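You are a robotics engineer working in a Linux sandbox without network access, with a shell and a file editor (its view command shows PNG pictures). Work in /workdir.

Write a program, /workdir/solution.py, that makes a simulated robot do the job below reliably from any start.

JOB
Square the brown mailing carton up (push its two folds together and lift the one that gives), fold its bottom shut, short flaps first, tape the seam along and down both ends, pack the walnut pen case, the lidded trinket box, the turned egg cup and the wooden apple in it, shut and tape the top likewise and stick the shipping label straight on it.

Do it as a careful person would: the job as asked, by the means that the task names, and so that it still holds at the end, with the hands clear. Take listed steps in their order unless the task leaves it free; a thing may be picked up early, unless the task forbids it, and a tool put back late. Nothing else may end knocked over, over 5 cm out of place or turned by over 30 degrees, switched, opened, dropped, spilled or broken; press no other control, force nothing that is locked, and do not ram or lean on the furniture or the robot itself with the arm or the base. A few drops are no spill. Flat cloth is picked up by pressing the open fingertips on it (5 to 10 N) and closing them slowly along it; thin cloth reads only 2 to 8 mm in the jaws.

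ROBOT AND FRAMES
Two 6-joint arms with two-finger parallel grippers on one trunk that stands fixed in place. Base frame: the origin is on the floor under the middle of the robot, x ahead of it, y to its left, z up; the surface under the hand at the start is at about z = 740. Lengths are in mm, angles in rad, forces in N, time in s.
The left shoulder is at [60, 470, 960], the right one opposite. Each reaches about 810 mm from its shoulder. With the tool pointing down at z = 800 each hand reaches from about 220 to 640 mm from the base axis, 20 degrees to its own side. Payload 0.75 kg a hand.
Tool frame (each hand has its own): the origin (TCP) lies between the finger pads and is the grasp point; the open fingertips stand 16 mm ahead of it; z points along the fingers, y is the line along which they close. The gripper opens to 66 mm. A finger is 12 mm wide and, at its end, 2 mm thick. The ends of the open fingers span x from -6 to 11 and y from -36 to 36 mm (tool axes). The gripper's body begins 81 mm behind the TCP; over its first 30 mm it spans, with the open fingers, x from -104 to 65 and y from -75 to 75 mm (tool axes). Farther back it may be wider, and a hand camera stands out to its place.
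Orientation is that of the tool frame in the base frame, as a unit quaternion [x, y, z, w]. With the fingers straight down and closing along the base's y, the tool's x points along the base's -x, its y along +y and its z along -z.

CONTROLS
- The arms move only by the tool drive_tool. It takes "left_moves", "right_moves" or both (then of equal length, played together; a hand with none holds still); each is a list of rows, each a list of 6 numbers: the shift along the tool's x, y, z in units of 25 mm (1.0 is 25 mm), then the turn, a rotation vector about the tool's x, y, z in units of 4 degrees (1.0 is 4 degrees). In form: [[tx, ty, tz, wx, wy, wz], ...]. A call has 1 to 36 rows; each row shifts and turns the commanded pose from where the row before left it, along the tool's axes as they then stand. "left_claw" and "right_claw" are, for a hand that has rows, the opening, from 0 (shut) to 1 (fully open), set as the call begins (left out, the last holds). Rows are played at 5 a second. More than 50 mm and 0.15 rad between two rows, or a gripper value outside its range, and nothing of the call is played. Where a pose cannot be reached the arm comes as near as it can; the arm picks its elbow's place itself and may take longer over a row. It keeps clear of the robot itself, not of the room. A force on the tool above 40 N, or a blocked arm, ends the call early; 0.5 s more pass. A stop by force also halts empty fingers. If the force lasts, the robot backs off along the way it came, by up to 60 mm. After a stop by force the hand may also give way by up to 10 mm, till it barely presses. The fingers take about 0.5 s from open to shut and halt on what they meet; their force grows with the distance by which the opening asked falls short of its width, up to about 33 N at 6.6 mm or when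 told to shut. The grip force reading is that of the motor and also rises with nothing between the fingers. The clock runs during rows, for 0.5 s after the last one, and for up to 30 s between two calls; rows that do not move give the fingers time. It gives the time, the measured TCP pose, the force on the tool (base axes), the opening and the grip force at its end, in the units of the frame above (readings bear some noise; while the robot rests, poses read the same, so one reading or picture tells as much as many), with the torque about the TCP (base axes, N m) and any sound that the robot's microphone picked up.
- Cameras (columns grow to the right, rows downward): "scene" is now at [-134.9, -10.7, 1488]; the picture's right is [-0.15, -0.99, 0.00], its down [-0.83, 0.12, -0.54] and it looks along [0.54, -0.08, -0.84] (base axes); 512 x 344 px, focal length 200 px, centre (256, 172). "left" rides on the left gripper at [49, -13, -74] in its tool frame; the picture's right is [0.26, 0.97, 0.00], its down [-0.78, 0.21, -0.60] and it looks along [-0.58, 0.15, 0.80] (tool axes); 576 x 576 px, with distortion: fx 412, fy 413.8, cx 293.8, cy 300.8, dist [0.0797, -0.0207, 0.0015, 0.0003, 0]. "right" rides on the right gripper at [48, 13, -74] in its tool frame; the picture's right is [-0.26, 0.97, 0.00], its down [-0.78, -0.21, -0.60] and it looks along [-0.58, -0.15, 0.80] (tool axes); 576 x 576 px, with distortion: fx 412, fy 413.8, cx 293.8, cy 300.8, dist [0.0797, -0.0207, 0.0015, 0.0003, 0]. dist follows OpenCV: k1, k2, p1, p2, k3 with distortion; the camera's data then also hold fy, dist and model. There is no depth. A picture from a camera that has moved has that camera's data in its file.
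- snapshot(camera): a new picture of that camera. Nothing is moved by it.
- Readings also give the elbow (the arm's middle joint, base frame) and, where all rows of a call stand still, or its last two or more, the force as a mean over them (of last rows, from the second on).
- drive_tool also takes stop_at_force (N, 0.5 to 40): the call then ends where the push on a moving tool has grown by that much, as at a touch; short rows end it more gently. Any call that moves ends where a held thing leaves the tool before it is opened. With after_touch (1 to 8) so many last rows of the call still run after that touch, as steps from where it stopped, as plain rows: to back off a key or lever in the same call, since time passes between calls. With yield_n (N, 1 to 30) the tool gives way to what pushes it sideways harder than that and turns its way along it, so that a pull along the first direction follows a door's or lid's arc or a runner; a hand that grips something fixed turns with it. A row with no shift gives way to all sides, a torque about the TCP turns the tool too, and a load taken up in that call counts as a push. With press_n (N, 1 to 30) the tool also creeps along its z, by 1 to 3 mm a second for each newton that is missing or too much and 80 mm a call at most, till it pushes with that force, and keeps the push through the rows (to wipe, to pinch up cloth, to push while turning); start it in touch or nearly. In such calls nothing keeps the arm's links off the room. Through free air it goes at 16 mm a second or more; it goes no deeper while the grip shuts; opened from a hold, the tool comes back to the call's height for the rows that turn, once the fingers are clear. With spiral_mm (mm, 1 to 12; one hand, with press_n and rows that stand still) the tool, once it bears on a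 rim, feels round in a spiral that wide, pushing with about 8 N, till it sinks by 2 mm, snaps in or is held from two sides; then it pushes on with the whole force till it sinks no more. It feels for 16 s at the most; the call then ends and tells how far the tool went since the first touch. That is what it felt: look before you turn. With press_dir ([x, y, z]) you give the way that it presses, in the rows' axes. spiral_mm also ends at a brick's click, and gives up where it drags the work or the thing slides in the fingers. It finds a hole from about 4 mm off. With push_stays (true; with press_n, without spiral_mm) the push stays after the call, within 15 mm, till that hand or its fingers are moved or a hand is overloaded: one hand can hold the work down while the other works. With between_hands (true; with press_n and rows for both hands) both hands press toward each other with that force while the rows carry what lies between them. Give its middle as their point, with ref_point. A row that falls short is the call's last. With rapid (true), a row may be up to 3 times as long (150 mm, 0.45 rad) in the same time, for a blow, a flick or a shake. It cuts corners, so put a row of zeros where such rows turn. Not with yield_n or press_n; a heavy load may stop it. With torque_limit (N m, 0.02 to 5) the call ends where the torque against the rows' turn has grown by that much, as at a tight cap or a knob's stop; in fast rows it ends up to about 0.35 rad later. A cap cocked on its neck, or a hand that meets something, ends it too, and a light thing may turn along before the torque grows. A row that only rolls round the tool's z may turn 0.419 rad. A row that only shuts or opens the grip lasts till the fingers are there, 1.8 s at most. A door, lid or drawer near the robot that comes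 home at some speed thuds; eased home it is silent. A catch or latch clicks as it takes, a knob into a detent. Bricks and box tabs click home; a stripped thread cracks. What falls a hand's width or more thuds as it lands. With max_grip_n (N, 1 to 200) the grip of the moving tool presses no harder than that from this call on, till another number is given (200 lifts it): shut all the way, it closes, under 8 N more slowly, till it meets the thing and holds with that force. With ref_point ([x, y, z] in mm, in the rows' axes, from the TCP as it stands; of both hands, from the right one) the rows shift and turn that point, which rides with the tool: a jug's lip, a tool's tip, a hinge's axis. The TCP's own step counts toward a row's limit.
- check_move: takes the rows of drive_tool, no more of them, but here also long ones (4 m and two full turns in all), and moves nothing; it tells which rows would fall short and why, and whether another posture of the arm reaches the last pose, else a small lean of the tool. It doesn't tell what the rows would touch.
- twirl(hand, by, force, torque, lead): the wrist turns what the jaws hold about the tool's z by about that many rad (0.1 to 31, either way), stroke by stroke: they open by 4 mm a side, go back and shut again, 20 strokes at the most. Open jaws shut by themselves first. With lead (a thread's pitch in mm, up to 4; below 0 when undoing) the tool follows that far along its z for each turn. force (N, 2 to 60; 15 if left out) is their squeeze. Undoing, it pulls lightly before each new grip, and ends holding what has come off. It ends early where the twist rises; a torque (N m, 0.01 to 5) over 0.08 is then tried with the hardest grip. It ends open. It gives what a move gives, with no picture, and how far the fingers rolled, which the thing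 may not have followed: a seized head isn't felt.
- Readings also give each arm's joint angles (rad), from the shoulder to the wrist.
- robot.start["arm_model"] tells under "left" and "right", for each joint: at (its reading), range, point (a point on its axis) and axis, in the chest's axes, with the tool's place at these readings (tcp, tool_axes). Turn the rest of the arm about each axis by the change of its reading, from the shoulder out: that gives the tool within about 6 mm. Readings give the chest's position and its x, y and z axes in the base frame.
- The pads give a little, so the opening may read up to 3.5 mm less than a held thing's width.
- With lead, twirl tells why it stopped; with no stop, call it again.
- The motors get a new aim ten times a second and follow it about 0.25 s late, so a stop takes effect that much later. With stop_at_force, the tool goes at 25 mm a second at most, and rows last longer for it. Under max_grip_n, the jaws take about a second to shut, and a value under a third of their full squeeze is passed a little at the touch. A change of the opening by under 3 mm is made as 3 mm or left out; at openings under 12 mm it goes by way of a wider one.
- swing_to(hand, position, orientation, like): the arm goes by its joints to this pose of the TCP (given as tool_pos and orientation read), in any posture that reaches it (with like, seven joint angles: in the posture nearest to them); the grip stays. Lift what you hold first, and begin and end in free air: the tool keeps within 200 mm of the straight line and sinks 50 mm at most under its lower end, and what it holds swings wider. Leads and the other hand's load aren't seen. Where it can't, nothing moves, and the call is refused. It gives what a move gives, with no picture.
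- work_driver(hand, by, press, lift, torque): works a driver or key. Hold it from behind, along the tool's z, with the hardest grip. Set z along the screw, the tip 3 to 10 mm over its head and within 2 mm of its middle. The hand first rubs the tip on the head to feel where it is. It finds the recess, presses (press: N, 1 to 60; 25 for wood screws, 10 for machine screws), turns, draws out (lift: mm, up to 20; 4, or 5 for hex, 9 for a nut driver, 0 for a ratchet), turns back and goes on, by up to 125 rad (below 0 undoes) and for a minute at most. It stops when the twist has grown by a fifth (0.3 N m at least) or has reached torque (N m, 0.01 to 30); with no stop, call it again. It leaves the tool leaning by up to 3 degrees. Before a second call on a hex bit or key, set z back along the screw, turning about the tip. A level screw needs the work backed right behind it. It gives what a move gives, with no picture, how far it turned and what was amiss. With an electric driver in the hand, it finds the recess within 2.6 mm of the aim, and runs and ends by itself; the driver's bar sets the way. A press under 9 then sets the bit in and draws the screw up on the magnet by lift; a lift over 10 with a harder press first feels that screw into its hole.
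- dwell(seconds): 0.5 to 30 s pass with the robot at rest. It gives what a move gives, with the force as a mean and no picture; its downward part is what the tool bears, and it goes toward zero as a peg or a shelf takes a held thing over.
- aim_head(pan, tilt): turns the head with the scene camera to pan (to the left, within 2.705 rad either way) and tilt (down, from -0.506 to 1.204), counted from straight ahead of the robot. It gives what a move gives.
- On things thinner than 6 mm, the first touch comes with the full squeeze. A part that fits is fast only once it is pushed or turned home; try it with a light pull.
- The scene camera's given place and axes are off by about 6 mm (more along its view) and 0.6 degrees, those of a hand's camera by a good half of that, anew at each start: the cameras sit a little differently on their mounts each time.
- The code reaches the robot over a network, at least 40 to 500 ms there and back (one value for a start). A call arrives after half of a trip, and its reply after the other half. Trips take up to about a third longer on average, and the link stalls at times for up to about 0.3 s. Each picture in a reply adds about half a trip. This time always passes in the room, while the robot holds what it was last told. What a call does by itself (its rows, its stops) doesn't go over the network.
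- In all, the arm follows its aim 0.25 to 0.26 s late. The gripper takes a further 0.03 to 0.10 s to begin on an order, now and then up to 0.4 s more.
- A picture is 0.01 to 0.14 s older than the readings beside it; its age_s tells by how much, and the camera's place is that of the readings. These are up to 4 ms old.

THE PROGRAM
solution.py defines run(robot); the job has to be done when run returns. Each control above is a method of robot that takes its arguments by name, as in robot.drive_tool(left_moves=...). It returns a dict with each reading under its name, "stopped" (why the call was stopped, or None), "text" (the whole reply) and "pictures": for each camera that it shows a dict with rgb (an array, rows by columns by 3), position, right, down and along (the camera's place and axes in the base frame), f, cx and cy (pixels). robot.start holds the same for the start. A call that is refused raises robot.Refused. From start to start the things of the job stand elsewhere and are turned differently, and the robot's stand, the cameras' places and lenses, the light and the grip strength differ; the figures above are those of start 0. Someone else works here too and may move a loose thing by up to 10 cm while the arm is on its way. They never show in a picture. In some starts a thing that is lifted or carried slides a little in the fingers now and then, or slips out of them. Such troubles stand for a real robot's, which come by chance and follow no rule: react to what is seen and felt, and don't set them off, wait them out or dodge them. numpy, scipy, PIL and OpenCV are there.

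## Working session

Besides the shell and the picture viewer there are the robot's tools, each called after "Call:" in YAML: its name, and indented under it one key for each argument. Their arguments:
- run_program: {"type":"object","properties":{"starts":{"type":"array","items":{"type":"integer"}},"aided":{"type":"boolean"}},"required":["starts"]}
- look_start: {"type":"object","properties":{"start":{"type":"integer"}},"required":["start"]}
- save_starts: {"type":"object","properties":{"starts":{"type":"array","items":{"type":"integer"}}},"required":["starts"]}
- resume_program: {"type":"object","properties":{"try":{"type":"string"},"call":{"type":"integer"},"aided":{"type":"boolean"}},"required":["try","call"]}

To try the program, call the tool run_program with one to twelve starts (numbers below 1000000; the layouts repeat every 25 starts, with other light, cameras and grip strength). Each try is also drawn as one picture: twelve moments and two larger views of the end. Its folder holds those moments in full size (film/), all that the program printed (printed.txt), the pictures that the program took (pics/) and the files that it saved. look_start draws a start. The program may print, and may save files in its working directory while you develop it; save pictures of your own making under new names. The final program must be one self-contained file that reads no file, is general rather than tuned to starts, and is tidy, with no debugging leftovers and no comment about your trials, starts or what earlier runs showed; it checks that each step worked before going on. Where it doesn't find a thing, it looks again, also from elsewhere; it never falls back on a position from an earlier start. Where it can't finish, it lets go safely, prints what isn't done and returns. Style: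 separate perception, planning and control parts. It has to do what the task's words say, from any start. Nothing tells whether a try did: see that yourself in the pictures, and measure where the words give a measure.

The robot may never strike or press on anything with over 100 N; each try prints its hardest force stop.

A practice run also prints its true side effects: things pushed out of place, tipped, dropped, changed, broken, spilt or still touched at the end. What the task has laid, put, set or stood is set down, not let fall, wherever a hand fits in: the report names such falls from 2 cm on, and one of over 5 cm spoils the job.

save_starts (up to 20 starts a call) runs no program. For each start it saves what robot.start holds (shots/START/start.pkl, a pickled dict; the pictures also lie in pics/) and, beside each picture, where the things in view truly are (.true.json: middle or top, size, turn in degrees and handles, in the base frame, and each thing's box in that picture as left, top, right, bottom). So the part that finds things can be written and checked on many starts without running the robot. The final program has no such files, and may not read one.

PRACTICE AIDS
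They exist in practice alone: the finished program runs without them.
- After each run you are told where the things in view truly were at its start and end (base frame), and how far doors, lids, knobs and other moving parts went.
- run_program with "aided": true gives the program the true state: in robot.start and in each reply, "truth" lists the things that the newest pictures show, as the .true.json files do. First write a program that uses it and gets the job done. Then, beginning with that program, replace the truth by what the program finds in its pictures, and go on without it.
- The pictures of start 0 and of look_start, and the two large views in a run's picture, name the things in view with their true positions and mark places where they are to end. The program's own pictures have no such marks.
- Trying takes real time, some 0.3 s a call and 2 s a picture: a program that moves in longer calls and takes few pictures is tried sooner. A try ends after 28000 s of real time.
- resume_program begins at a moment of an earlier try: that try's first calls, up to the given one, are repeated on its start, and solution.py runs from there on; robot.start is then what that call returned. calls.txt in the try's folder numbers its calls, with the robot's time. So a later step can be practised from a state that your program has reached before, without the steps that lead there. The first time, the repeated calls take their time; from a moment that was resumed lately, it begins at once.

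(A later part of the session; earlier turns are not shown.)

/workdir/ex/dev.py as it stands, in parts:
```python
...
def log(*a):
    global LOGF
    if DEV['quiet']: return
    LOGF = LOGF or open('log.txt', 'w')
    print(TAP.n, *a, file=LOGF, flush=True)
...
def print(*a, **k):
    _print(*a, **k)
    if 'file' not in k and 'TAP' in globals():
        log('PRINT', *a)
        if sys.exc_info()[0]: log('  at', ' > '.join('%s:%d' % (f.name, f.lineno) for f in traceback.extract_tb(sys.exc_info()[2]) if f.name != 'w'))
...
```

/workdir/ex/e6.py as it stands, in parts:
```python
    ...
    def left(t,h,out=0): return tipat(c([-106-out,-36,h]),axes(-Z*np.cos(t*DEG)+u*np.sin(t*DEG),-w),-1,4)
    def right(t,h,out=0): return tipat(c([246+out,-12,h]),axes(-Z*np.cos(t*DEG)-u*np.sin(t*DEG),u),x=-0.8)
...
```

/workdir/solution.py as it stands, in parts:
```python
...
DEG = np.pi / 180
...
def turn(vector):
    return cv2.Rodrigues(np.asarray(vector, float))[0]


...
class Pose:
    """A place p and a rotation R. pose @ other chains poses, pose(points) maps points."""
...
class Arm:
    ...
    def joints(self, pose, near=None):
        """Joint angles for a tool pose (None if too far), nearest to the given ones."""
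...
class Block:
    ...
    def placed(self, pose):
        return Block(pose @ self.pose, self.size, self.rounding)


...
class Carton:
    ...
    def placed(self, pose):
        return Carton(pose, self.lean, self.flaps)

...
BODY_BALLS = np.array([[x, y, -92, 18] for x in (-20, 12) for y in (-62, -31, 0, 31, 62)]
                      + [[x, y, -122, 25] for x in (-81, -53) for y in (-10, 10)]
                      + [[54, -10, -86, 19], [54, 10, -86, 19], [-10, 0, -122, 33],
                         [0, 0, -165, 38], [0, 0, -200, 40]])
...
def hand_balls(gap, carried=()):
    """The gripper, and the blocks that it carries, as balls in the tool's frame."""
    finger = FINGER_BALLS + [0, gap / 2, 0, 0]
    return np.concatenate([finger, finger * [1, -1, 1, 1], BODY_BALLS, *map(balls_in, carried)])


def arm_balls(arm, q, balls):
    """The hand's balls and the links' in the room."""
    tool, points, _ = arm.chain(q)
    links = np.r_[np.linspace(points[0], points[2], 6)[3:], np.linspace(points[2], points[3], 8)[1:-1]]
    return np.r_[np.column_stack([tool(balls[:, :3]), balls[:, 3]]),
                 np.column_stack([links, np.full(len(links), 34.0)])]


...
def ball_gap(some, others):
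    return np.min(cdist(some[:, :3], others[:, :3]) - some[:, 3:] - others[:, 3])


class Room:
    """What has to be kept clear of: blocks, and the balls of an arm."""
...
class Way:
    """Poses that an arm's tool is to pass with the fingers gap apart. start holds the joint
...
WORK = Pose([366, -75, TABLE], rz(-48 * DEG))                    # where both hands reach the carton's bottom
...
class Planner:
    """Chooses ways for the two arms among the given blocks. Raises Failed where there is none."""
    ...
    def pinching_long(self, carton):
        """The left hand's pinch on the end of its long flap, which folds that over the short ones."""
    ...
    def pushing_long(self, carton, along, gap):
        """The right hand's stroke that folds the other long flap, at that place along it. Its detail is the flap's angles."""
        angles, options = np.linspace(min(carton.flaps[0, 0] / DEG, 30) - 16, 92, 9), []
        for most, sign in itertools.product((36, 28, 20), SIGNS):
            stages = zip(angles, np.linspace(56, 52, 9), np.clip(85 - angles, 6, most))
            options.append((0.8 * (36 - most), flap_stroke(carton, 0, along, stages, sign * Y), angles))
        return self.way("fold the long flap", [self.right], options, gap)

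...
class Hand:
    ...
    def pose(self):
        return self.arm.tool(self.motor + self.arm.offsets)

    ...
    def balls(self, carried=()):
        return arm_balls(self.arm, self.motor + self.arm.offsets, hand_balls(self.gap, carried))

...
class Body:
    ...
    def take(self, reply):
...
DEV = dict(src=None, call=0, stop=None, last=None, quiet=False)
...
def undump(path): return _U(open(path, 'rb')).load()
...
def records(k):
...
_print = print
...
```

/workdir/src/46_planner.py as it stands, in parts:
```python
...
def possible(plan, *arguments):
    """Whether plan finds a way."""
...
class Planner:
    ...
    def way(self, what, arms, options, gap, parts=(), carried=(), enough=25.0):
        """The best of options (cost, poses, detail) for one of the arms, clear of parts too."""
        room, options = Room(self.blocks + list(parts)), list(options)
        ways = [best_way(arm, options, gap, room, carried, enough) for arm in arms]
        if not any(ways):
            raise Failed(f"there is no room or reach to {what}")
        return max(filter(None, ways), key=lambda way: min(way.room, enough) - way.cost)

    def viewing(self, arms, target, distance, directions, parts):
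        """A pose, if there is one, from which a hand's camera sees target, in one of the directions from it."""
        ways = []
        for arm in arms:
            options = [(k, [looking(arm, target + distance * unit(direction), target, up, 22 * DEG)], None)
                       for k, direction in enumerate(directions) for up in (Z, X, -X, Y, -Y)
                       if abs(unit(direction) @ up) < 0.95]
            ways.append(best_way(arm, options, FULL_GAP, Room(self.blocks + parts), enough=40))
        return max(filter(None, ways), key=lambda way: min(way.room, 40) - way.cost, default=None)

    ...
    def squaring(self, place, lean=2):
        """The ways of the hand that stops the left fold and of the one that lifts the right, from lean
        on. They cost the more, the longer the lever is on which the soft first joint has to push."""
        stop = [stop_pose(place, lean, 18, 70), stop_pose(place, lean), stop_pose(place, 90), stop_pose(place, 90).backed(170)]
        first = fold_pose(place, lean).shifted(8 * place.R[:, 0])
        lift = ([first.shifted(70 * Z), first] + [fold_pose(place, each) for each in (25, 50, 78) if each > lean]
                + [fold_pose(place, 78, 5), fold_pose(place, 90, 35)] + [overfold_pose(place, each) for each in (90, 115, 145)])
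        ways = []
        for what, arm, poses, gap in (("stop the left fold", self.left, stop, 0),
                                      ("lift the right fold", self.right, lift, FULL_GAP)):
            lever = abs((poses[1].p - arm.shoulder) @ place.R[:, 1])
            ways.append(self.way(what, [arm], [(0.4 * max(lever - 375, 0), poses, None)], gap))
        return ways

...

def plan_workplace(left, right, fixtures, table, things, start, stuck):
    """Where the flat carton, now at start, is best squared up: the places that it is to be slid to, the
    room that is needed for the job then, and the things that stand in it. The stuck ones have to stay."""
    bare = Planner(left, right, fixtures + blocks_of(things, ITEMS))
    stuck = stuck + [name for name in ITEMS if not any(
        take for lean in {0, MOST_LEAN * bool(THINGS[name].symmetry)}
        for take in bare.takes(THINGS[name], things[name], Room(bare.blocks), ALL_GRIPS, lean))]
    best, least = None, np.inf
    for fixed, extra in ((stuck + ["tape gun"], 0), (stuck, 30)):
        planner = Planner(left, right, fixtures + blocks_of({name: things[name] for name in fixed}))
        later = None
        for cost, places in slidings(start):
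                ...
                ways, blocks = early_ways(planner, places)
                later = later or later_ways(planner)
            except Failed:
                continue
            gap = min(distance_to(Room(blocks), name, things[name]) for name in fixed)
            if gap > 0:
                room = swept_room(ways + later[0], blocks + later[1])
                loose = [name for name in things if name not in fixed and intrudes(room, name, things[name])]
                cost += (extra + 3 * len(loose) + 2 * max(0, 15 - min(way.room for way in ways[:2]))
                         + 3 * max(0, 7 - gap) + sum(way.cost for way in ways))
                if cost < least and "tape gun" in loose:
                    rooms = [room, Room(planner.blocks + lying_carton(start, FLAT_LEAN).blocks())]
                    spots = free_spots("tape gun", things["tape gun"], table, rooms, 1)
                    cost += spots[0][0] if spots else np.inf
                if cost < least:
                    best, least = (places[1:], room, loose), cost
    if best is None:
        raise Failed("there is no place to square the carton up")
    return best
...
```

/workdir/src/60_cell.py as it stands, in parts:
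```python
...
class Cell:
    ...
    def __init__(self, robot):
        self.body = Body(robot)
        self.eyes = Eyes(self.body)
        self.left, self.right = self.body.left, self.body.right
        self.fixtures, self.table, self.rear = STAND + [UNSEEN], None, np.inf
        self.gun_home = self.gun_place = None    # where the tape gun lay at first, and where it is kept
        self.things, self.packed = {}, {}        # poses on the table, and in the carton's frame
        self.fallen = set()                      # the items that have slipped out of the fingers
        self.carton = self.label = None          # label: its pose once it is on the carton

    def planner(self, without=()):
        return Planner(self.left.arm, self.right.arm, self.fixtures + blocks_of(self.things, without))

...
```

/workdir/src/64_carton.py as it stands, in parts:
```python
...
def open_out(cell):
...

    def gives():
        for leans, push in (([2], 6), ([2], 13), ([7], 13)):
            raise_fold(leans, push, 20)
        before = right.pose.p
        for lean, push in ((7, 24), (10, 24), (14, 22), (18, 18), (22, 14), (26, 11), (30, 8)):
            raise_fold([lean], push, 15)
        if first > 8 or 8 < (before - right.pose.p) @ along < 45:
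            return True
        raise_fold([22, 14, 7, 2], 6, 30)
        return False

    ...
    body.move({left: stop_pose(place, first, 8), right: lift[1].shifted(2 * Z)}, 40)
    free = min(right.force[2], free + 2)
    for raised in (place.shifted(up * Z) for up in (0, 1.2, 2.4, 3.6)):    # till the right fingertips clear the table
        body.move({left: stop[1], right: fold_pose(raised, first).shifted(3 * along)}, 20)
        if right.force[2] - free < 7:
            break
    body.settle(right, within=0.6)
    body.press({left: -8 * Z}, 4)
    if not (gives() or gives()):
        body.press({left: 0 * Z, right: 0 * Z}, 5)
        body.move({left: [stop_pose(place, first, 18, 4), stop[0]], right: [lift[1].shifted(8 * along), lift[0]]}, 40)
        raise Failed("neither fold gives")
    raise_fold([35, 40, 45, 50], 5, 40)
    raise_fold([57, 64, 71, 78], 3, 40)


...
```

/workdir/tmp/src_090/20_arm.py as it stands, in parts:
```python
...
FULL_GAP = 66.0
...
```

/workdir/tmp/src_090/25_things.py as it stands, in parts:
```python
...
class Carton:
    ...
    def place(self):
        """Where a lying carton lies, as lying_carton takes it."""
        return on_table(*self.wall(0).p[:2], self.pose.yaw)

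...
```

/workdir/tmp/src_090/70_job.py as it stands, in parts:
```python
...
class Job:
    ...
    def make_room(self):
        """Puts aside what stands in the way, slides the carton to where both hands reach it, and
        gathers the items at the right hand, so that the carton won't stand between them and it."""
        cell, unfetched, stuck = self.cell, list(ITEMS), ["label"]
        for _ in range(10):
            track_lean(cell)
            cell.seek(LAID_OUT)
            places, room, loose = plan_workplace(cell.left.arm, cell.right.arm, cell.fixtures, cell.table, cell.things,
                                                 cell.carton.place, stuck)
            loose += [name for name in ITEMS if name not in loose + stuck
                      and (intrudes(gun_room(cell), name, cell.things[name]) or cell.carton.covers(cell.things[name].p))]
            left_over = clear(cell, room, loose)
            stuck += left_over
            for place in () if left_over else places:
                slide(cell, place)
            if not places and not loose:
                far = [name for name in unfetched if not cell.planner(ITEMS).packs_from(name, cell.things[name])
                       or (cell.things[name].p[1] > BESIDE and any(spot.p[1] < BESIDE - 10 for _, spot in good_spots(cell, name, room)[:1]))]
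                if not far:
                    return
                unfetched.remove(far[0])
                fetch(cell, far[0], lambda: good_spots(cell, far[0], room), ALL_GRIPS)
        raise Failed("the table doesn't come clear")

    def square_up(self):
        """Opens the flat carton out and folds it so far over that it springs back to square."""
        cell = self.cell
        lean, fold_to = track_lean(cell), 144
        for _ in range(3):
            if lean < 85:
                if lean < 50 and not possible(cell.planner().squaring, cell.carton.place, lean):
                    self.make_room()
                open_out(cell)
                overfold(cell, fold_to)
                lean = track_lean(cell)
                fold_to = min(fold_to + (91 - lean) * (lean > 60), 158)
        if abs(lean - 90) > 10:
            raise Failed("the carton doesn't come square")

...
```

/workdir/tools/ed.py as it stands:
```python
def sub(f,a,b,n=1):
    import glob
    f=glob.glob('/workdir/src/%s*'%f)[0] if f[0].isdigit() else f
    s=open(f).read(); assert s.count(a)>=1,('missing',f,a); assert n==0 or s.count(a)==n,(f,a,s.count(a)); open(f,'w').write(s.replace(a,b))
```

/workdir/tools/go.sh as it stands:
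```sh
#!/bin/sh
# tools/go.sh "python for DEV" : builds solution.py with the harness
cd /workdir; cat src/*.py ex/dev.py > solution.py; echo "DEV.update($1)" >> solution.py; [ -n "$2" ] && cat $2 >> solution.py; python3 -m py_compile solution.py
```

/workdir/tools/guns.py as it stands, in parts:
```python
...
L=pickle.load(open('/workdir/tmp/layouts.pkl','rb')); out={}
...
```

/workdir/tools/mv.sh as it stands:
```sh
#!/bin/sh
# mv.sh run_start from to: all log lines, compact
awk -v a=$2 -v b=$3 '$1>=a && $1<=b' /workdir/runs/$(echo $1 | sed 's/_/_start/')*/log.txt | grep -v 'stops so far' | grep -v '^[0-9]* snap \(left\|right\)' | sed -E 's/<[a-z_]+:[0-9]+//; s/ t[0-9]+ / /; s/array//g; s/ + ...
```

```bash
cd /workdir && tools/mv.sh 092_173 183 206 | sed 's/ gap [0-9]*//g; s/:[0-9]*|/|/' | cut -c1-170; echo; tools/mv.sh 092_173 522 540 | sed 's/ gap [0-9]*//g; s/:[0-9]*|/|/' | cut -c1-170;  grep -n "^def stop_pose" -A24 src/44_poses.py
```

```text
183 begin| l [374 24 821] lag [1 0 1] F [1 -2 -1]
184 begin| r [380 -370 827] lag [-0 2 0] F [2 0 0]
185 open_out| l [375 13 769] lag [0 1 -1] F [-2 2 0]| r [380 -369 773] lag [0 0 -1] F [0 0 1]
186 settle| l [374 13 767] lag [1 1 0] F [0 -1 2]| r [378 -368 771] lag [1 0 0] F [0 0 1]
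187 settle| l [375 15 767] lag [-0 -0 0] F [-3 3 2]| r [378 -368 771] lag [1 0 -0] F [0 0 2]
188 settle| r [380 -368 770] lag [-0 0 0] F [0 0 2]
189 open_out| l [377 14 756] lag [-1 0 -1] F [-2 2 2]| r [381 -366 760] lag [-1 -1 -0] F [0 0 2]
190 open_out| l [376 8 755] lag [-1 0 -1] F [-3 3 1]| r [384 -362 758] lag [-3 -1 -1] F [-3 0 1]
191 settle| r [381 -363 757] lag [-1 -0 -0] F [2 0 2]
192 settle| r [381 -363 757] lag [-1 -0 -0] F [2 0 3]
193 settle| r [381 -363 757] lag [-0 -0 -0] F [3 1 5]
194 settle| r [381 -363 757] lag [-0 -0 -0] F [6 1 4]
195 open_out| l [376 8 753] lag [-0 0 1] F [-2 3 7] push [-0 -0 -8]
196 raise_fold| l [376 9 753] lag [-0 0 1] F [-2 8 7] push [-0 -4 -8]| r [379 -355 758] lag [1 -4 -0] F [0 -4 4] push [0 6 -0]
197 raise_fold| l [376 8 753] lag [-0 0 1] F [-1 12 7] push [-0 -10 -8]| r [379 -355 757] lag [0 -5 -0] F [2 -9 5] push [0 13 -0]
198 raise_fold| l [376 8 753] lag [-0 0 1] F [-2 14 9] push [-0 -10 -8]| r [379 -354 770] lag [0 -4 -0] F [3 -10 -2] push [0 13 -0]
199 raise_fold| l [376 8 753] lag [-0 0 1] F [1 22 10] push [-1 -21 -8]| r [380 -354 770] lag [0 -5 -1] F [4 -20 -2] push [1 23 -1]
200 raise_fold| l [376 8 753] lag [-0 0 1] F [0 21 8] push [-1 -21 -8]| r [380 -353 776] lag [0 -4 -0] F [0 -20 -2] push [1 23 -1]
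201 raise_fold| l [376 8 753] lag [-0 0 1] F [0 20 8] push [-0 -19 -8]| r [381 -352 786] lag [-0 -4 -1] F [2 -19 -1] push [1 21 -2]
202 raise_fold| l [376 8 753] lag [-0 0 1] F [0 16 8] push [-0 -15 -8]| r [381 -351 794] lag [-0 -2 -0] F [4 -16 -1] push [0 17 -2]
203 raise_fold| l [376 8 753] lag [-0 0 1] F [-2 14 8] push [-0 -11 -8]| r [382 -350 803] lag [-1 -0 -0] F [3 -13 -1] push [0 13 -2]
204 raise_fold| l [376 8 753] lag [-0 0 1] F [0 10 9] push [-0 -8 -8]| r [381 -349 810] lag [-0 2 0] F [0 -10 -2] push [0 10 -2]
205 raise_fold| l [376 8 753] lag [-0 0 1] F [0 8 8] push [-0 -6 -8]| r [382 -348 818] lag [-1 5 0] F [2 -10 -2] push [0 7 -1]
206 raise_fold| l [376 8 753] lag [-0 1 0] F [0 5 6] push [-0 -4 -8]| r [377 -356 758] lag [3 -4 -0] F [1 -3 5] push [0 6 -0]

522 settle| l [354 13 769] lag [-0 0 -1] F [0 -2 -2]| r [387 -368 772] lag [-2 0 -0] F [-1 0 -2]
523 settle| l [353 13 767] lag [0 0 0] F [-1 3 2]| r [385 -368 772] lag [-0 0 -1] F [3 0 -2]
524 settle| r [383 -368 770] lag [1 -0 1] F [0 0 0]
525 open_out| l [354 14 754] lag [-0 -0 0] F [-2 2 1]| r [384 -367 758] lag [0 -0 0] F [1 0 2]
526 open_out| l [354 9 753] lag [-1 -1 1] F [-2 3 2]| r [384 -367 757] lag [0 3 -0] F [-6 -4 9]
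527 settle| r [384 -367 757] lag [-0 4 -0] F [-10 -7 13]
528 settle| r [385 -366 757] lag [-0 3 -0] F [-9 -8 13]
529 settle| r [385 -364 757] lag [-1 1 -0] F [-7 -10 18]
530 settle| r [385 -363 757] lag [-1 0 -0] F [-4 -9 14]
531 open_out| l [355 8 753] lag [-1 -0 1] F [-2 3 7] push [-0 -0 -8]
532 raise_fold| l [355 8 753] lag [-1 -0 1] F [-2 9 9] push [0 -4 -8]| r [386 -355 757] lag [-1 -4 -0] F [-3 -11 8] push [-0 6 -0]
533 raise_fold| l [354 8 753] lag [-1 -0 1] F [-2 14 9] push [0 -10 -8]| r [386 -353 757] lag [-1 -6 -0] F [1 -15 5] push [-0 13 -0]
534 raise_fold| l [355 8 753] lag [-1 -0 1] F [-2 13 9] push [0 -10 -8]| r [387 -352 769] lag [-3 -6 -0] F [3 -14 -3] push [-0 13 -0]
535 raise_fold| l [355 8 753] lag [-1 -0 1] F [-1 27 9] push [0 -21 -8]| r [387 -352 770] lag [-3 -7 -0] F [4 -23 -2] push [-0 24 -1]
536 raise_fold| l [355 8 753] lag [-1 -0 1] F [-1 24 12] push [0 -21 -8]| r [387 -351 776] lag [-3 -6 -0] F [4 -20 -2] push [-0 23 -1]
537 raise_fold| l [355 8 753] lag [-1 -0 1] F [-4 25 12] push [0 -19 -8]| r [387 -350 785] lag [-3 -5 -0] F [5 -22 0] push [-0 21 -2]
538 raise_fold| l [355 8 753] lag [-1 -0 1] F [-3 18 11] push [0 -15 -8]| r [386 -346 795] lag [-2 -7 -1] F [2 -18 1] push [-0 17 -2]
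539 raise_fold| l [355 8 753] lag [-1 -0 1] F [-2 14 14] push [0 -11 -8]| r [386 -344 804] lag [-2 -6 -1] F [2 -15 1] push [-0 13 -2]
540 raise_fold| l [355 8 753] lag [-1 -0 1] F [-1 13 10] push [0 -8 -8]| r [386 -341 812] lag [-2 -5 -1] F [1 -11 -1] push [-0 10 -2]
61:def stop_pose(place, lean, out=2, height=2):
62-    """The shut fingers on the table, as a stop for the left fold. They tilt away as the wall rises."""
63-    R = place.R @ ry(-np.interp(lean, [45, 76], [30, 44]) * DEG) @ axes(-Z, -Y)
64-    return tip_at(place([-LONG / 2 - 1 - out, -36, height]), R, y=-2)
65-
66-
67-def fold_pose(place, lean, tilt=None, rolled=0.0):
68-    """The open fingers' edges on the right fold, the tool tilted over the carton by tilt. Rolled (up
69-    to 1), only the near finger bears on it, and more steeply from above."""
70-    tilt = np.interp(lean, [10, 60, 78], [-10, -25, -30]) if tilt is None else tilt
71-    fold = [LONG / 2 + 1 + SHORT * np.cos(lean * DEG), 10 * rolled - 44, 4.3 + SHORT * np.sin(lean * DEG)]
72-    depth = np.interp(lean, [2, 60], [7, 12]) + 10 * rolled
73-    R = place.R @ ry(-tilt * DEG) @ axes(-Z, X) @ rz(48 * rolled * DEG)
74-    return tip_at(place(fold), R, -0.8 - 0.38 * depth, 34 + 10 * rolled, FINGERTIP - depth)
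75-
76-
77-def overfold_pose(place, lean):
78-    """The same beyond square, so steeply that the carton folds rather than slides."""
79-    return fold_pose(place, lean, np.interp(lean, [115, 142], [48, 40]), 1)
80-
81-
82-def tips_on_flap(carton, k, angle, spot, R, face=-1, y=0.0):
83-    """The fingertips on a flap's outer (face -1) or inner face, at spot (along, from the crease)."""
84-    flap = carton.flap(k, 0, angle * DEG)
85-    normal = face * flap.R[:, 1]
```

```bash
cd /workdir && grep -n "^JOINT_STIFFNESS" src/*.py; cat > tmp/a8.py <<'E'
import re,glob,sys
import numpy as np
for f in sorted(glob.glob('/workdir/runs/0[89][1-5]_*/log.txt')):
    rows=[]
    for l in open(f,errors='replace'):
        if 'raise_fold' in l and 'gives' in l and '| l' in l:
            v=[np.array(x.split(),float) for x in re.findall(r'\[([^\]]*)\]',l)]
            rows.append((v[2][1],v[6][1],np.linalg.norm(v[7]),v[4][1],v[4][0]))
    out=[]
    for i,r in enumerate(rows):
        if r[2]>23 and rows[i-1][2]<14 and i+6<len(rows):
            out.append('x%.0f F %.0f/%.0f d '%(r[4],max(r[0],rows[i+1][0]),-min(r[1],rows[i+1][1]))+','.join('%.0f'%(rows[i+k][3]-rows[i-1][3]) for k in (2,4,6)))
    if len(out)>1 and any(float(o.split(',')[-1])<8.5 for o in out) or '092' in f: print(f.split('/')[-2][9:],' | '.join(out))
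E
python3 tmp/a8.py
```

```text
src/20_arm.py:8:JOINT_STIFFNESS = np.array([70.0, 450.0, 400.0, 60.0, 120.0, 14.0])    # N m / rad
9 x362 F 22/21 d 2,4,7 | x362 F 18/22 d 2,5,7 | x365 F 21/21 d 2,9,15
92 x398 F 20/24 d 2,4,7 | x396 F 23/22 d 2,8,15
123 x401 F 24/22 d 2,5,8 | x398 F 22/20 d 2,4,8 | x404 F 22/18 d 2,7,14
146 x348 F 23/21 d 2,4,6 | x346 F 22/21 d 2,3,12
162 x428 F 23/20 d 2,4,7 | x425 F 20/20 d 2,5,7 | x425 F 22/22 d 2,9,16
163 x379 F 22/22 d 2,9,16
164 x377 F 23/23 d 2,10,16
165 
166 x393 F 22/22 d 1,8,15
167 x429 F 24/21 d 2,9,15
168 x333 F 28/21 d 2,7,12
169 x386 F 23/22 d 2,9,15
170 x396 F 21/22 d 2,9,15
171 x346 F 24/23 d 2,8,14
172 x370 F 24/22 d 4,10,17
173 x380 F 22/20 d 2,4,7 | x377 F 20/20 d 2,4,6 | x424 F 21/18 d 2,3,6 | x420 F 22/19 d 1,4,7 | x420 F 22/20 d 1,4,6 | x419 F 22/19 d 2,4,7 | x407 F 2/-0 d 21,10,6 | x403 F 1/-0 d 22,11,7 | x388 F 27/23 d 2,8,15
```

```bash
cd /workdir && cat > tmp/e.py <<'E'
import sys; sys.path.append('tools')
from ed import sub
sub('46','''        """The ways of the hand that stops the left fold and of the one that lifts the right, from lean
        on. They cost the more, the longer the lever is on which the soft first joint has to push."""''','''        """The ways of the hand that stops the left fold and of the one that lifts the right, from lean on."""''')
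sub('46','''        ways = []
        for what, arm, poses, gap in (("stop the left fold", self.left, stop, 0),
                                      ("lift the right fold", self.right, lift, FULL_GAP)):
            lever = abs((poses[1].p - arm.shoulder) @ place.R[:, 1])
            ways.append(self.way(what, [arm], [(0.4 * max(lever - 375, 0), poses, None)], gap))
        return ways
''','''        return [self.way("stop the left fold", [self.left], [(0, stop, None)], 0),
                self.way("lift the right fold", [self.right], [(0, lift, None)], FULL_GAP)]
''')
sub('46','def plan_workplace(left, right, fixtures, table, things, start, stuck):','def plan_workplace(left, right, fixtures, table, things, start, stuck, stiff):')
sub('46','''The stuck ones have to stay."""''','''The stuck ones have to stay.
    The arms' soft first joints push only so hard: a stiff carton needs a shorter lever."""''')
sub('46','''                cost += (extra + 3 * len(loose) + 2 * max(0, 15 - min(way.room for way in ways[:2]))
                         + 3 * max(0, 7 - gap) + sum(way.cost for way in ways))
''','''                levers = np.abs([(way[1].p - way.arm.shoulder) @ places[-1].R[:, 1] for way in ways[:2]])
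                cost += (extra + 3 * len(loose) + 2 * max(0, 15 - min(way.room for way in ways[:2])) + 3 * max(0, 7 - gap)
                         + sum(way.cost for way in ways) + 0.4 * np.maximum(levers - (285 if stiff else 375), 0).sum())
''')
sub('60','''        self.carton = self.label = None ''','''        self.stiff = False                       # whether the carton's folds have withstood a push
        self.carton = self.label = None ''')
sub('64','    def gives():','    def gives(most):')
sub('64','((7, 24), (10, 24), (14, 22),','((7, most), (10, most), (14, most - 2),')
sub('64','''    if not (gives() or gives()):
''','''    if not (gives(24) or gives(28)):
        cell.stiff = True
''')
sub('70','cell.carton.place, stuck)','cell.carton.place, stuck, cell.stiff)')
sub('70','''                if lean < 50 and not possible(cell.planner().squaring, cell.carton.place, lean):''','''                if lean < 8 and cell.stiff or lean < 50 and not possible(cell.planner().squaring, cell.carton.place, lean):''')
E
python3 tmp/e.py; tools/go.sh "tries=12"; sed -n '1,/^class Way/p;/^def plan_route/,$p' src/42_routes.py; tools/mv.sh 092_173 419 432 | sed 's/ gap [0-9]*//g; s/:[0-9]*|/|/' | cut -c1-170
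```

```text
# ======================================================================================
# Planning: keeping clear
# ======================================================================================

# Balls (x, y, z, radius) that cover a finger, counted from its inner face, and the gripper's body.
FINGER_BALLS = np.array([[3.8, 2, 11, 5], [4, 4, 2, 9], [4, 7, -12, 13], [-7, 12, -28, 13],
                         [11, 12, -28, 13], [-15, 16, -45, 15], [15, 16, -45, 15],
                         [-8, 16, -68, 16], [8, 16, -68, 16]])
BODY_BALLS = np.array([[x, y, -92, 18] for x in (-20, 12) for y in (-62, -31, 0, 31, 62)]
                      + [[x, y, -122, 25] for x in (-81, -53) for y in (-10, 10)]
                      + [[54, -10, -86, 19], [54, 10, -86, 19], [-10, 0, -122, 33],
                         [0, 0, -165, 38], [0, 0, -200, 40]])
FINGERS = 2 * len(FINGER_BALLS)


def balls_in(part):
    """Balls that cover a block."""
    radius = max(part.size.min() * 0.62, 14.0)
    counts = np.ceil(part.size / (1.62 * radius)).astype(int)
    grid = itertools.product(*[((np.arange(n) + 0.5) / n - 0.5) * s for n, s in zip(counts, part.size)])
    centres = part.pose(list(grid))
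    return np.column_stack([centres, np.full(len(centres), radius)])


def hand_balls(gap, carried=()):
    """The gripper, and the blocks that it carries, as balls in the tool's frame."""
    finger = FINGER_BALLS + [0, gap / 2, 0, 0]
    return np.concatenate([finger, finger * [1, -1, 1, 1], BODY_BALLS, *map(balls_in, carried)])


def arm_balls(arm, q, balls):
    """The hand's balls and the links' in the room."""
    tool, points, _ = arm.chain(q)
    links = np.r_[np.linspace(points[0], points[2], 6)[3:], np.linspace(points[2], points[3], 8)[1:-1]]
    return np.r_[np.column_stack([tool(balls[:, :3]), balls[:, 3]]),
                 np.column_stack([links, np.full(len(links), 34.0)])]


def dots(places):
    """Places as balls without a radius."""
    return np.pad(places, ((0, 0), (0, 1)))


def ball_gap(some, others):
    return np.min(cdist(some[:, :3], others[:, :3]) - some[:, 3:] - others[:, 3])


class Room:
    """What has to be kept clear of: blocks, and the balls of an arm."""

    def __init__(self, blocks, other=None):
        self.centres = np.array([part.pose.p for part in blocks])
        self.turns = np.array([part.pose.R for part in blocks])
        self.halves = np.array([part.size / 2 for part in blocks])
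        self.rounding = np.array([[part.rounding] for part in blocks])
        self.other = other

    def clearance(self, balls):
        local = (balls[None, :, :3] - self.centres[:, None]) @ self.turns
        beyond = np.abs(local) - self.halves[:, None]
        x, y, z = beyond[..., 0] + self.rounding, beyond[..., 1] + self.rounding, beyond[..., 2]
        side = np.hypot(np.maximum(x, 0), np.maximum(y, 0)) + np.minimum(np.maximum(x, y), 0) - self.rounding
        distance = np.hypot(np.maximum(side, 0), np.maximum(z, 0)) + np.minimum(np.maximum(side, z), 0)
        least = np.min(distance - balls[:, 3])
        if self.other is not None:
            least = min(least, ball_gap(balls, self.other) - 10)
        return least


def plan_route(arm, balls, start, goal, room, held=None, margin=22.0):
def plan_route(arm, balls, start, goal, room, held=None, margin=22.0):
    """Sets of joint angles from start to goal between which the arm keeps clear. An item that it holds
    """Sets of joint angles from start to goal between which the arm keeps clear. An item that it holds
    (name, pose on the tool) is kept upright; the gun on edge, as it would twist in the fingers if flat."""
    (name, pose on the tool) is kept upright; the gun on edge, as it would twist in the fingers if flat."""
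    reach = np.array([600, 600, 450, 250, 250, 150.0])
    reach = np.array([600, 600, 450, 250, 250, 150.0])


    def clearance(q):
    def clearance(q):
        leeway = 0.0
        leeway = 0.0
        if held and held[0] != "peeled label":
        if held and held[0] != "peeled label":
            upright = arm.tool(q).R[2] @ held[1].R[:, 2]
            upright = arm.tool(q).R[2] @ held[1].R[:, 2]
            leeway = 0.55 - abs(upright) if held[0] == "tape gun" else upright - np.cos(35 * DEG)
            leeway = 0.55 - abs(upright) if held[0] == "tape gun" else upright - np.cos(35 * DEG)
        return min(room.clearance(arm_balls(arm, q, balls)), margin + 150 * leeway)
        return min(room.clearance(arm_balls(arm, q, balls)), margin + 150 * leeway)


    def length(corners):
    def length(corners):
        return sum(np.linalg.norm((b - a) * reach) for a, b in zip(corners, corners[1:]))
        return sum(np.linalg.norm((b - a) * reach) for a, b in zip(corners, corners[1:]))


    ends = [(q, clearance(q) - 2) for q in (start, goal)]
    ends = [(q, clearance(q) - 2) for q in (start, goal)]


    def free(a, b):
    def free(a, b):
        count = int(length([a, b]) / 14) + 2
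        count = int(length([a, b]) / 14) + 2
        for k in sorted(range(1, count + 1), key=lambda k: (k < count, -(k & -k))):
        for k in sorted(range(1, count + 1), key=lambda k: (k < count, -(k & -k))):
            q = a + (b - a) * k / count
            q = a + (b - a) * k / count
            if clearance(q) < min(margin, *[room + 0.1 * length([q, end]) for end, room in ends]):
            if clearance(q) < min(margin, *[room + 0.1 * length([q, end]) for end, room in ends]):
                return False
                return False
        return True
        return True


    def ways_out(q):
    def ways_out(q):
        tool = arm.tool(q)
        tool = arm.tool(q)
        for back, up in ((0, 0), (50, 0), (0, 70), (60, 60), (0, 150), (120, 0), (50, 170), (30, 260)):
        for back, up in ((0, 0), (50, 0), (0, 70), (60, 60), (0, 150), (120, 0), (50, 170), (30, 260)):
            out = arm.joints(tool.backed(back).shifted(Z * up), q)
            out = arm.joints(tool.backed(back).shifted(Z * up), q)
            if back + up == 0:
            if back + up == 0:
                yield [q]
                yield [q]
            elif arm.spare(out) > 0 and out[4] * np.sign(q[4]) > 0.2 and free(q, out):
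            elif arm.spare(out) > 0 and out[4] * np.sign(q[4]) > 0.2 and free(q, out):
                yield [q, out]
                yield [q, out]


    def shortened(corners):
    def shortened(corners):
        kept = [0]
        kept = [0]
        while kept[-1] < len(corners) - 1:
        while kept[-1] < len(corners) - 1:
            kept.append(next(k for k in range(len(corners) - 1, 0, -1)
            kept.append(next(k for k in range(len(corners) - 1, 0, -1)
                             if k == kept[-1] + 1 or free(corners[kept[-1]], corners[k])))
                             if k == kept[-1] + 1 or free(corners[kept[-1]], corners[k])))
        return [corners[k] for k in kept]
        return [corners[k] for k in kept]


    if free(start, goal):
    if free(start, goal):
        return [start, goal]
        return [start, goal]
    trees = [list(ways_out(start)), list(ways_out(goal))]
    trees = [list(ways_out(start)), list(ways_out(goal))]
    for first, last in sorted(itertools.product(*trees), key=lambda pair: length(pair[0] + pair[1][::-1])):
    for first, last in sorted(itertools.product(*trees), key=lambda pair: length(pair[0] + pair[1][::-1])):
        if free(first[-1], last[-1]):
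        if free(first[-1], last[-1]):
            return first + last[::-1]
            return first + last[::-1]


    # Trees of ways grow from both ends, toward postures chosen by chance, till they meet.
    # Trees of ways grow from both ends, toward postures chosen by chance, till they meet.
    rng, found = np.random.default_rng(0), []
    rng, found = np.random.default_rng(0), []
    for attempt in range(4000):
    for attempt in range(4000):
        tree, opposite = trees if attempt % 2 else trees[::-1]
        tree, opposite = trees if attempt % 2 else trees[::-1]
        spread = np.array([0.5, 0.5, 0.5, 0.9, 0.7, 1.0]) * min(0.5 + attempt / 800, 1.5)
        spread = np.array([0.5, 0.5, 0.5, 0.9, 0.7, 1.0]) * min(0.5 + attempt / 800, 1.5)
        target = start + (goal - start) * rng.uniform() + spread * rng.normal(size=6) - [0, 0.3, 0, 0, 0, 0]
        target = start + (goal - start) * rng.uniform() + spread * rng.normal(size=6) - [0, 0.3, 0, 0, 0, 0]
        branch = min(tree, key=lambda way: length([way[-1], target]))
        branch = min(tree, key=lambda way: length([way[-1], target]))
        q = branch[-1] + (target - branch[-1]) * min(1, rng.uniform(60, 400) / length([branch[-1], target]))
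        q = branch[-1] + (target - branch[-1]) * min(1, rng.uniform(60, 400) / length([branch[-1], target]))
        if arm.spare(q) > 0.02 and abs(q[4]) > 0.25 and free(branch[-1], q):
        if arm.spare(q) > 0.02 and abs(q[4]) > 0.25 and free(branch[-1], q):
            tree.append(branch + [q])
            tree.append(branch + [q])
            mate = min(opposite, key=lambda way: length([way[-1], q]))
            mate = min(opposite, key=lambda way: length([way[-1], q]))
            if free(q, mate[-1]):
            if free(q, mate[-1]):
                found.append(shortened((tree[-1] + mate[::-1])[::1 if attempt % 2 else -1]))
                found.append(shortened((tree[-1] + mate[::-1])[::1 if attempt % 2 else -1]))
        if len(found) >= 5 or found and attempt > 600:
        if len(found) >= 5 or found and attempt > 600:
            return min(found, key=length)
            return min(found, key=length)
    raise Failed(f"the {arm.name} arm finds no clear way to {np.round(arm.tool(goal).p)}")
    raise Failed(f"the {arm.name} arm finds no clear way to {np.round(arm.tool(goal).p)}")




class Way:
class Way:
    """Poses that an arm's tool is to pass with the fingers gap apart. start holds the joint
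    angles for the first one; the wrist is bent backward only if need be, or if that is asked for.
    room is the least distance (mm) on the way from an obstacle, from the end of the arm's reach,
    or between the gripper's body and the table."""

    def __init__(self, arm, poses, gap, balls, room, cost=0.0, detail=None, backward=False):
        self.arm, self.poses, self.gap, self.cost, self.detail = arm, poses, gap, cost, detail
        self.start, self.room, self.balls, chosen = None, -1000.0, [], None
        first = arm.joints(poses[0])
        for penalty in () if first is None else (0,) if backward else (0, 12):
            path = [other_wrist(first) if penalty or backward else first]
            while len(path) < len(poses) and path[-1] is not None:
                path.append(arm.joints(poses[len(path)], path[-1]))
            if path[-1] is None:
                return
            if len(path) < 2 or np.abs(np.diff(path, axis=0)).max() < 1.3:
                spare = min(200 * min(min(arm.spare(q), q[4] * np.sign(path[0][4]) - 0.15) for q in path), 60)
                if min(spare, 25) - penalty > min(self.room, 25):
                    chosen, self.start, self.room = path, path[0], spare
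            if self.room > 13:
                break
        if self.room > 0:
            self.balls = [arm_balls(arm, q, balls) for q in chosen]
            body = np.concatenate([each[FINGERS:FINGERS + len(BODY_BALLS)] for each in self.balls])
            self.room = min(self.room, room.clearance(np.concatenate(self.balls)),
                            np.min(body[:, 2] - body[:, 3]) - TABLE)

    def __getitem__(self, index):
        return self.poses[index]

    @property
    def merit(self):
        """A measure by which to compare ways; those with the wrist bent backward lose a little."""
        return min(self.room, 15) - self.cost - 4 * (self.start[4] < 0)


def best_way(arm, options, gap, room, carried=(), enough=25.0, backward=False):
    """Of options (cost, poses, detail), the way with the most room for its cost, or None."""
    best, top, balls = None, -np.inf, hand_balls(gap, carried)
    for cost, poses, detail in options:
        if enough - cost > top:
            way = Way(arm, poses, gap, balls, room, cost, detail, backward)
            if way.room > 0 and min(way.room, enough) - cost > top:
                best, top = way, min(way.room, enough) - cost
    return best
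419 begin| l [359 23 826] lag [-0 3 -3] F [1 0 -2]
420 settle| l [358 26 820] lag [1 -0 2] F [1 -1 2]
421 begin| r [419 -362 827] lag [0 -0 0] F [5 1 -2]
422 open_out| l [359 17 765] lag [0 -1 2] F [-1 3 1]| r [418 -362 769] lag [2 -0 1] F [1 0 2]
423 settle| l [360 14 767] lag [-0 1 0] F [0 0 -2]| r [421 -361 771] lag [-1 -1 0] F [1 0 -3]
424 settle| l [360 16 768] lag [0 -0 -0] F [2 -4 -3]| r [419 -362 771] lag [0 0 0] F [4 0 -2]
425 open_out| l [359 17 753] lag [1 -1 0] F [-5 6 6]| r [418 -362 757] lag [1 0 1] F [0 0 1]
426 open_out| l [361 12 753] lag [-0 -2 1] F [-3 3 2]| r [419 -362 757] lag [0 4 -0] F [-6 -4 11]
427 open_out| l [361 11 753] lag [-0 -1 1] F [-3 7 6]| r [417 -358 758] lag [1 0 0] F [0 1 -1]
428 settle| r [420 -356 758] lag [-0 -1 0] F [-2 -1 1]
429 settle| r [421 -357 759] lag [-2 0 -0] F [0 0 -2]
430 settle| r [418 -358 758] lag [1 0 0] F [2 0 -2]
431 settle| r [419 -357 759] lag [-0 0 -0] F [0 1 -2]
432 open_out| l [361 10 753] lag [0 0 1] F [0 2 7] push [-0 -0 -8]
```

```bash
cd /workdir && cat > tmp/a9.py <<'E'
exec(open('solution.py').read()); DEV['quiet']=True; TAP=None; log=lambda *a:None
np.set_printoptions(precision=2)
R=records('92_166'); job=undump(glob.glob('runs/092_start166/ck_14*')[0])[1]; cell=job.cell; b=cell.body
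for n in (751,753):
    b.take(R[n][2]); L,Rr=b.left.balls(),b.right.balls(); D=cdist(L[:,:3],Rr[:,:3])-L[:,3:]-Rr[:,3]; i,j=np.unravel_index(D.argmin(),D.shape)
    _print(n,D.min(),i,j,L[i],Rr[j],b.left.motor,b.right.motor)
b.take(R[751][2]); h=b.right; P=h.read; q=h.motor
for k,row in enumerate(R[753][1]['right_moves']):
    P=P@Pose(np.array(row[:3])*25,turn(np.array(row[3:])*4*DEG)); q=h.arm.joints(P,q)
    Rr=arm_balls(h.arm,q+h.arm.offsets,hand_balls(24)); D=cdist(L[:,:3],Rr[:,:3])-L[:,3:]-Rr[:,3]; i,j=np.unravel_index(D.argmin(),D.shape)
    if k%2==0: _print(k,P.p.round(),q,round(D.min()),i,j)
_print(R[753][2]['text'][:700])
E
python3 tmp/a9.py
```

```text
751 60.44385634779482 22 6 [254.46 -12.4  969.1   18.  ] [326.8  -64.27 997.53  15.  ] [ 1.43  0.8   1.38 -1.23  1.38  0.85] [ 0.89  0.48  1.24 -0.    1.43  0.14]
753 2.442961409556162 29 12 [210.83 -94.13 925.52  25.  ] [ 224.75 -122.12  951.17   13.  ] [ 1.45  0.82  1.4  -1.24  1.39  0.72] [ 1.22 -0.08  2.28 -0.82  0.46 -1.92]
0 [362. -93. 948.] [ 0.9   0.47  1.27 -0.01  1.41  0.1 ] 77 22 27
2 [353. -94. 948.] [ 0.93  0.43  1.35 -0.06  1.35 -0.06] 68 22 27
4 [344. -97. 948.] [ 0.97  0.38  1.43 -0.11  1.28 -0.24] 56 22 22
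6 [334. -99. 947.] [ 1.    0.33  1.52 -0.16  1.21 -0.41] 52 22 22
8 [ 325. -102.  947.] [ 1.03  0.28  1.6  -0.21  1.14 -0.58] 53 22 5
10 [ 315. -105.  947.] [ 1.06  0.23  1.68 -0.26  1.08 -0.75] 47 29 5
12 [ 304. -109.  946.] [ 1.1   0.18  1.76 -0.31  1.01 -0.91] 38 29 5
14 [ 293. -112.  946.] [ 1.13  0.13  1.84 -0.36  0.95 -1.08] 33 29 5
16 [ 281. -116.  945.] [ 1.16  0.09  1.92 -0.4   0.88 -1.24] 32 29 5
18 [ 269. -120.  944.] [ 1.19  0.04  2.   -0.45  0.82 -1.4 ] 32 29 12
20 [ 256. -124.  942.] [ 1.22 -0.    2.07 -0.49  0.75 -1.56] 18 29 12
22 [ 243. -129.  939.] [ 1.25 -0.05  2.15 -0.54  0.69 -1.72] 7 29 12
24 [ 228. -134.  936.] [ 1.28 -0.1   2.23 -0.58  0.63 -1.88] -3 29 10
26 [ 213. -140.  933.] [ 1.31 -0.14  2.3  -0.62  0.56 -2.04] -5 29 10
28 [ 227. -123.  900.] [ 1.27 -0.01  2.29 -0.75  0.44 -1.98] -24 29 13
time: 1270.9
left_tool_pos: [303.3, 5.6, 866.2]
left_orientation: [0.5, 0.656, 0.415, 0.384]
left_force: [0.1, 3.9, 4.2]
left_ft_torque: [-0.03, -0.46, 0.04]
left_finger_gap: 3.8
left_finger_force: 28.1
left_joint angles: [1.45, 0.826, 0.0, 1.393, -1.241, 1.391, 0.723]
left_elbow: [91.0, 211.1, 1119.2]
right_tool_pos: [253.8, -129.0, 932.4]
right_orientation: [0.89, 0.306, 0.316, -0.116]
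right_force: [2.4, 3.3, -0.7]
right_ft_torque: [0.03, 0.04, 0.07]
right_finger_gap: 23.5
right_finger_force: 0.0
right_joint angles: [1.218, -0.08, 0.0, 2.281, -0.817, 0.459, -1.93]
right_elbow: [72.0, -437.1, 1264.0]
right joints allow a turn about the tool's z of: [4.887, -1.047]
chest position: [0.0, -0.0
```

```bash
cd /workdir && grep -a "^7[0-5][0-9] \(TRACK\|WAY\|STEP\|PRINT T\)" runs/092_start166/log.txt | cut -c1-140 | head -12; cat > tmp/a9.py <<'E'
exec(open('solution.py').read()); DEV['quiet']=True; TAP=None; log=lambda *a:None
job=undump(glob.glob('runs/092_start166/ck_14*')[0])[1]; cell=job.cell; pl=cell.planner()
_print({n:p.p[:2] for n,p in cell.things.items()})
def way(what,arms,options,gap,*a,**k):
    if 'pinch' not in what: return Planner.way(pl,what,arms,options,gap,*a,**k)
    push=np.concatenate(pl.pushing_long(c,-55,24).balls); o=[]
    for cost,poses,_ in options:
        w=Way(arms[0],poses,gap,hand_balls(gap),Room(pl.blocks))
        o.append('%d/%d'%(max(w.room,-99),min(ball_gap(np.c_[P(BODY_BALLS[:,:3]),BODY_BALLS[:,3]],push) for P in poses[-3:-1])))
    _print(c.pose.p[:2],*o)
pl.way=way
for xy in ((388,-83),(378,-83),(370,-80),(361,-80),(366,-75),(357,-68)):
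    c=cell.carton.placed(Pose([*xy,cell.carton.pose.p[2]],WORK.R)); pl.pinching_long(c)
E
python3 tmp/a9.py
```

```text
731 TRACK fold_flaps:2805<attempt:3258 [369.5 -74.3 792.2] yaw -46.6 lean 90.0 [-16.  98. -14.  98.] err [-1.7  0.3  0.2] spread 1.0 yaw 0.4
731 WAY pinch the long flap room 0 cost 9 left
752 TRACK fold_flaps:2818<attempt:3258 [361.6 -80.5 792.2] yaw -48.1 lean 90.0 [-16.  88.  62.  88.] err [-1.8  2.   0.2] spread 1.5 yaw -0.
752 WAY fold the long flap room 47 cost 0 right
753 PRINT Trouble with the step 'fold the top shut': a move was stopped (stopped in row 30 (right hand): the force on the tool passed its li
{'label': array([600.3, -21.8]), 'tape gun': array([ 442.7, -628.8])}
[388. -83.] -7/35 -5/50 -6/19 10/36 -99/4 14/19 -99/-9 13/0 -99/-27 14/-29 -99/-22 16/-37
[378. -83.] -10/35 -6/50 0/19 5/36 -17/4 5/19 -99/-9 4/0 -99/-27 4/-29 -99/-22 7/-37
[370. -80.] -10/35 -6/50 -6/19 1/36 -13/4 -2/19 -99/-9 -2/0 -99/-27 -2/-29 -99/-22 1/-37
[361. -80.] -10/35 -13/50 -8/19 -7/36 -6/4 -11/19 -99/-9 -8/0 -99/-27 -8/-29 -99/-22 -3/-37
[366. -75.] -10/35 -8/50 -7/19 -2/36 -13/4 -6/19 -99/-9 -5/0 -99/-27 -5/-29 -99/-22 -1/-37
[357. -68.] -10/35 -15/50 -8/19 -11/36 -10/4 -14/19 -99/-9 -10/0 -99/-27 -8/-29 -99/-22 -4/-37
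```

```bash
cd /workdir && grep -a -h "WAY pinch the long" runs/0[789]*/log.txt | awk '{print $10}' | sort | uniq -c; grep -a "WAY pinch the long" runs/0[789]*/log.txt | awk '$10>5||$8<3' | cut -c1-90; grep -a -h "PRINT Trouble" runs/08[2-5]*/log.txt runs/09*/log.txt | sed 's/^[0-9]* PRINT Trouble with the step //; s/(stopped in row.*(hand/(hand/; s/\[.*\]//' | cut -c1-110 | sort | uniq -c | sort -rn | head -40
```

```text
    116 0
     62 2
     50 3
      1 9
      2 room
runs/072_start9/log.txt:1100 WAY pinch the long flap room 2 cost 2 left
runs/073_start9/log.txt:748 WAY pinch the long flap there is no room or reach to pinch the
runs/073_start9/log.txt:794 WAY pinch the long flap there is no room or reach to pinch the
runs/085_start147/log.txt:918 WAY pinch the long flap room 2 cost 2 left
runs/092_start166/log.txt:731 WAY pinch the long flap room 0 cost 9 left
     16 'pack the pen case': the pen case doesn't get into the carton.
     12 'look round': the flat carton isn't to be seen.
      9 'tape the top': the tape has torn.
      8 'pack the trinket box': the egg cup isn't to be seen.
      8 'pack the apple': the apple doesn't get into the carton.
      8 'fold the bottom shut': the carton isn't as it should be.
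      7 'tape the top': the tape isn't on all of the seam.
      7 'tape the top': the tape gun isn't to be seen.
      7 'tape the bottom': there is no room or reach to turn the carton.
      7 'stand it upright': the carton isn't as it should be.
      7 'stand it bottom up': the carton isn't as it should be.
      7 'spread the flaps': there is no room or reach to spread the flaps.
      6 'tape the top': the tape gun has slid in the fingers.
      6 'tape the bottom': the carton isn't as it should be.
      6 'square the carton up': neither fold gives.
      6 'make room': the right arm can't pass .
      5 'make room': the trinket box has been moved.
      4 'tape the bottom': the tape isn't on all of the seam.
      4 'make room': a move was stopped (stopped in row 3 (right hand): the held thing left the tool; the commanded po
      4 'look round': the hands' cameras don't show the flat carton well.
      3 'tape the bottom': the roller doesn't run along the seam.
      3 'spread the flaps': the flaps don't stay spread.
      3 'pack the apple': the apple has been moved.
      3 'make room': the egg cup has been moved.
      3 'make room': the apple has been moved.
      2 'tape the bottom': the tape gun has slid in the fingers.
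      2 'pack the trinket box': the trinket box has been moved.
      2 'pack the pen case': the pen case has been moved.
      2 'make room': the pen case has been moved.
      2 'make room': a hand is held up.
      1 'tape the top': the tape doesn't catch.
      1 'tape the top': a move was stopped (stopped in row 7 (left hand): the force on the tool passed its limit at 40
      1 'tape the top': a move was stopped (stopped in row 5 (right hand): the held thing left the tool; the commanded
      1 'tape the top': a move was stopped (stopped in row 33 (right hand): the held thing left the tool; the commande
      1 'tape the top': a move was stopped (stopped in row 19 (right hand): the held thing left the tool; the commande
      1 'tape the top': a move was stopped (stopped in row 18 (right hand): the held thing left the tool; the commande
      1 'tape the top': a hand is held up.
      1 'tape the bottom': there is no room or reach to tape the seam.
      1 'tape the bottom': the tape doesn't catch.
      1 'tape the bottom': a move was stopped (stopped in row 22 (right hand): the held thing left the tool; the comma
```

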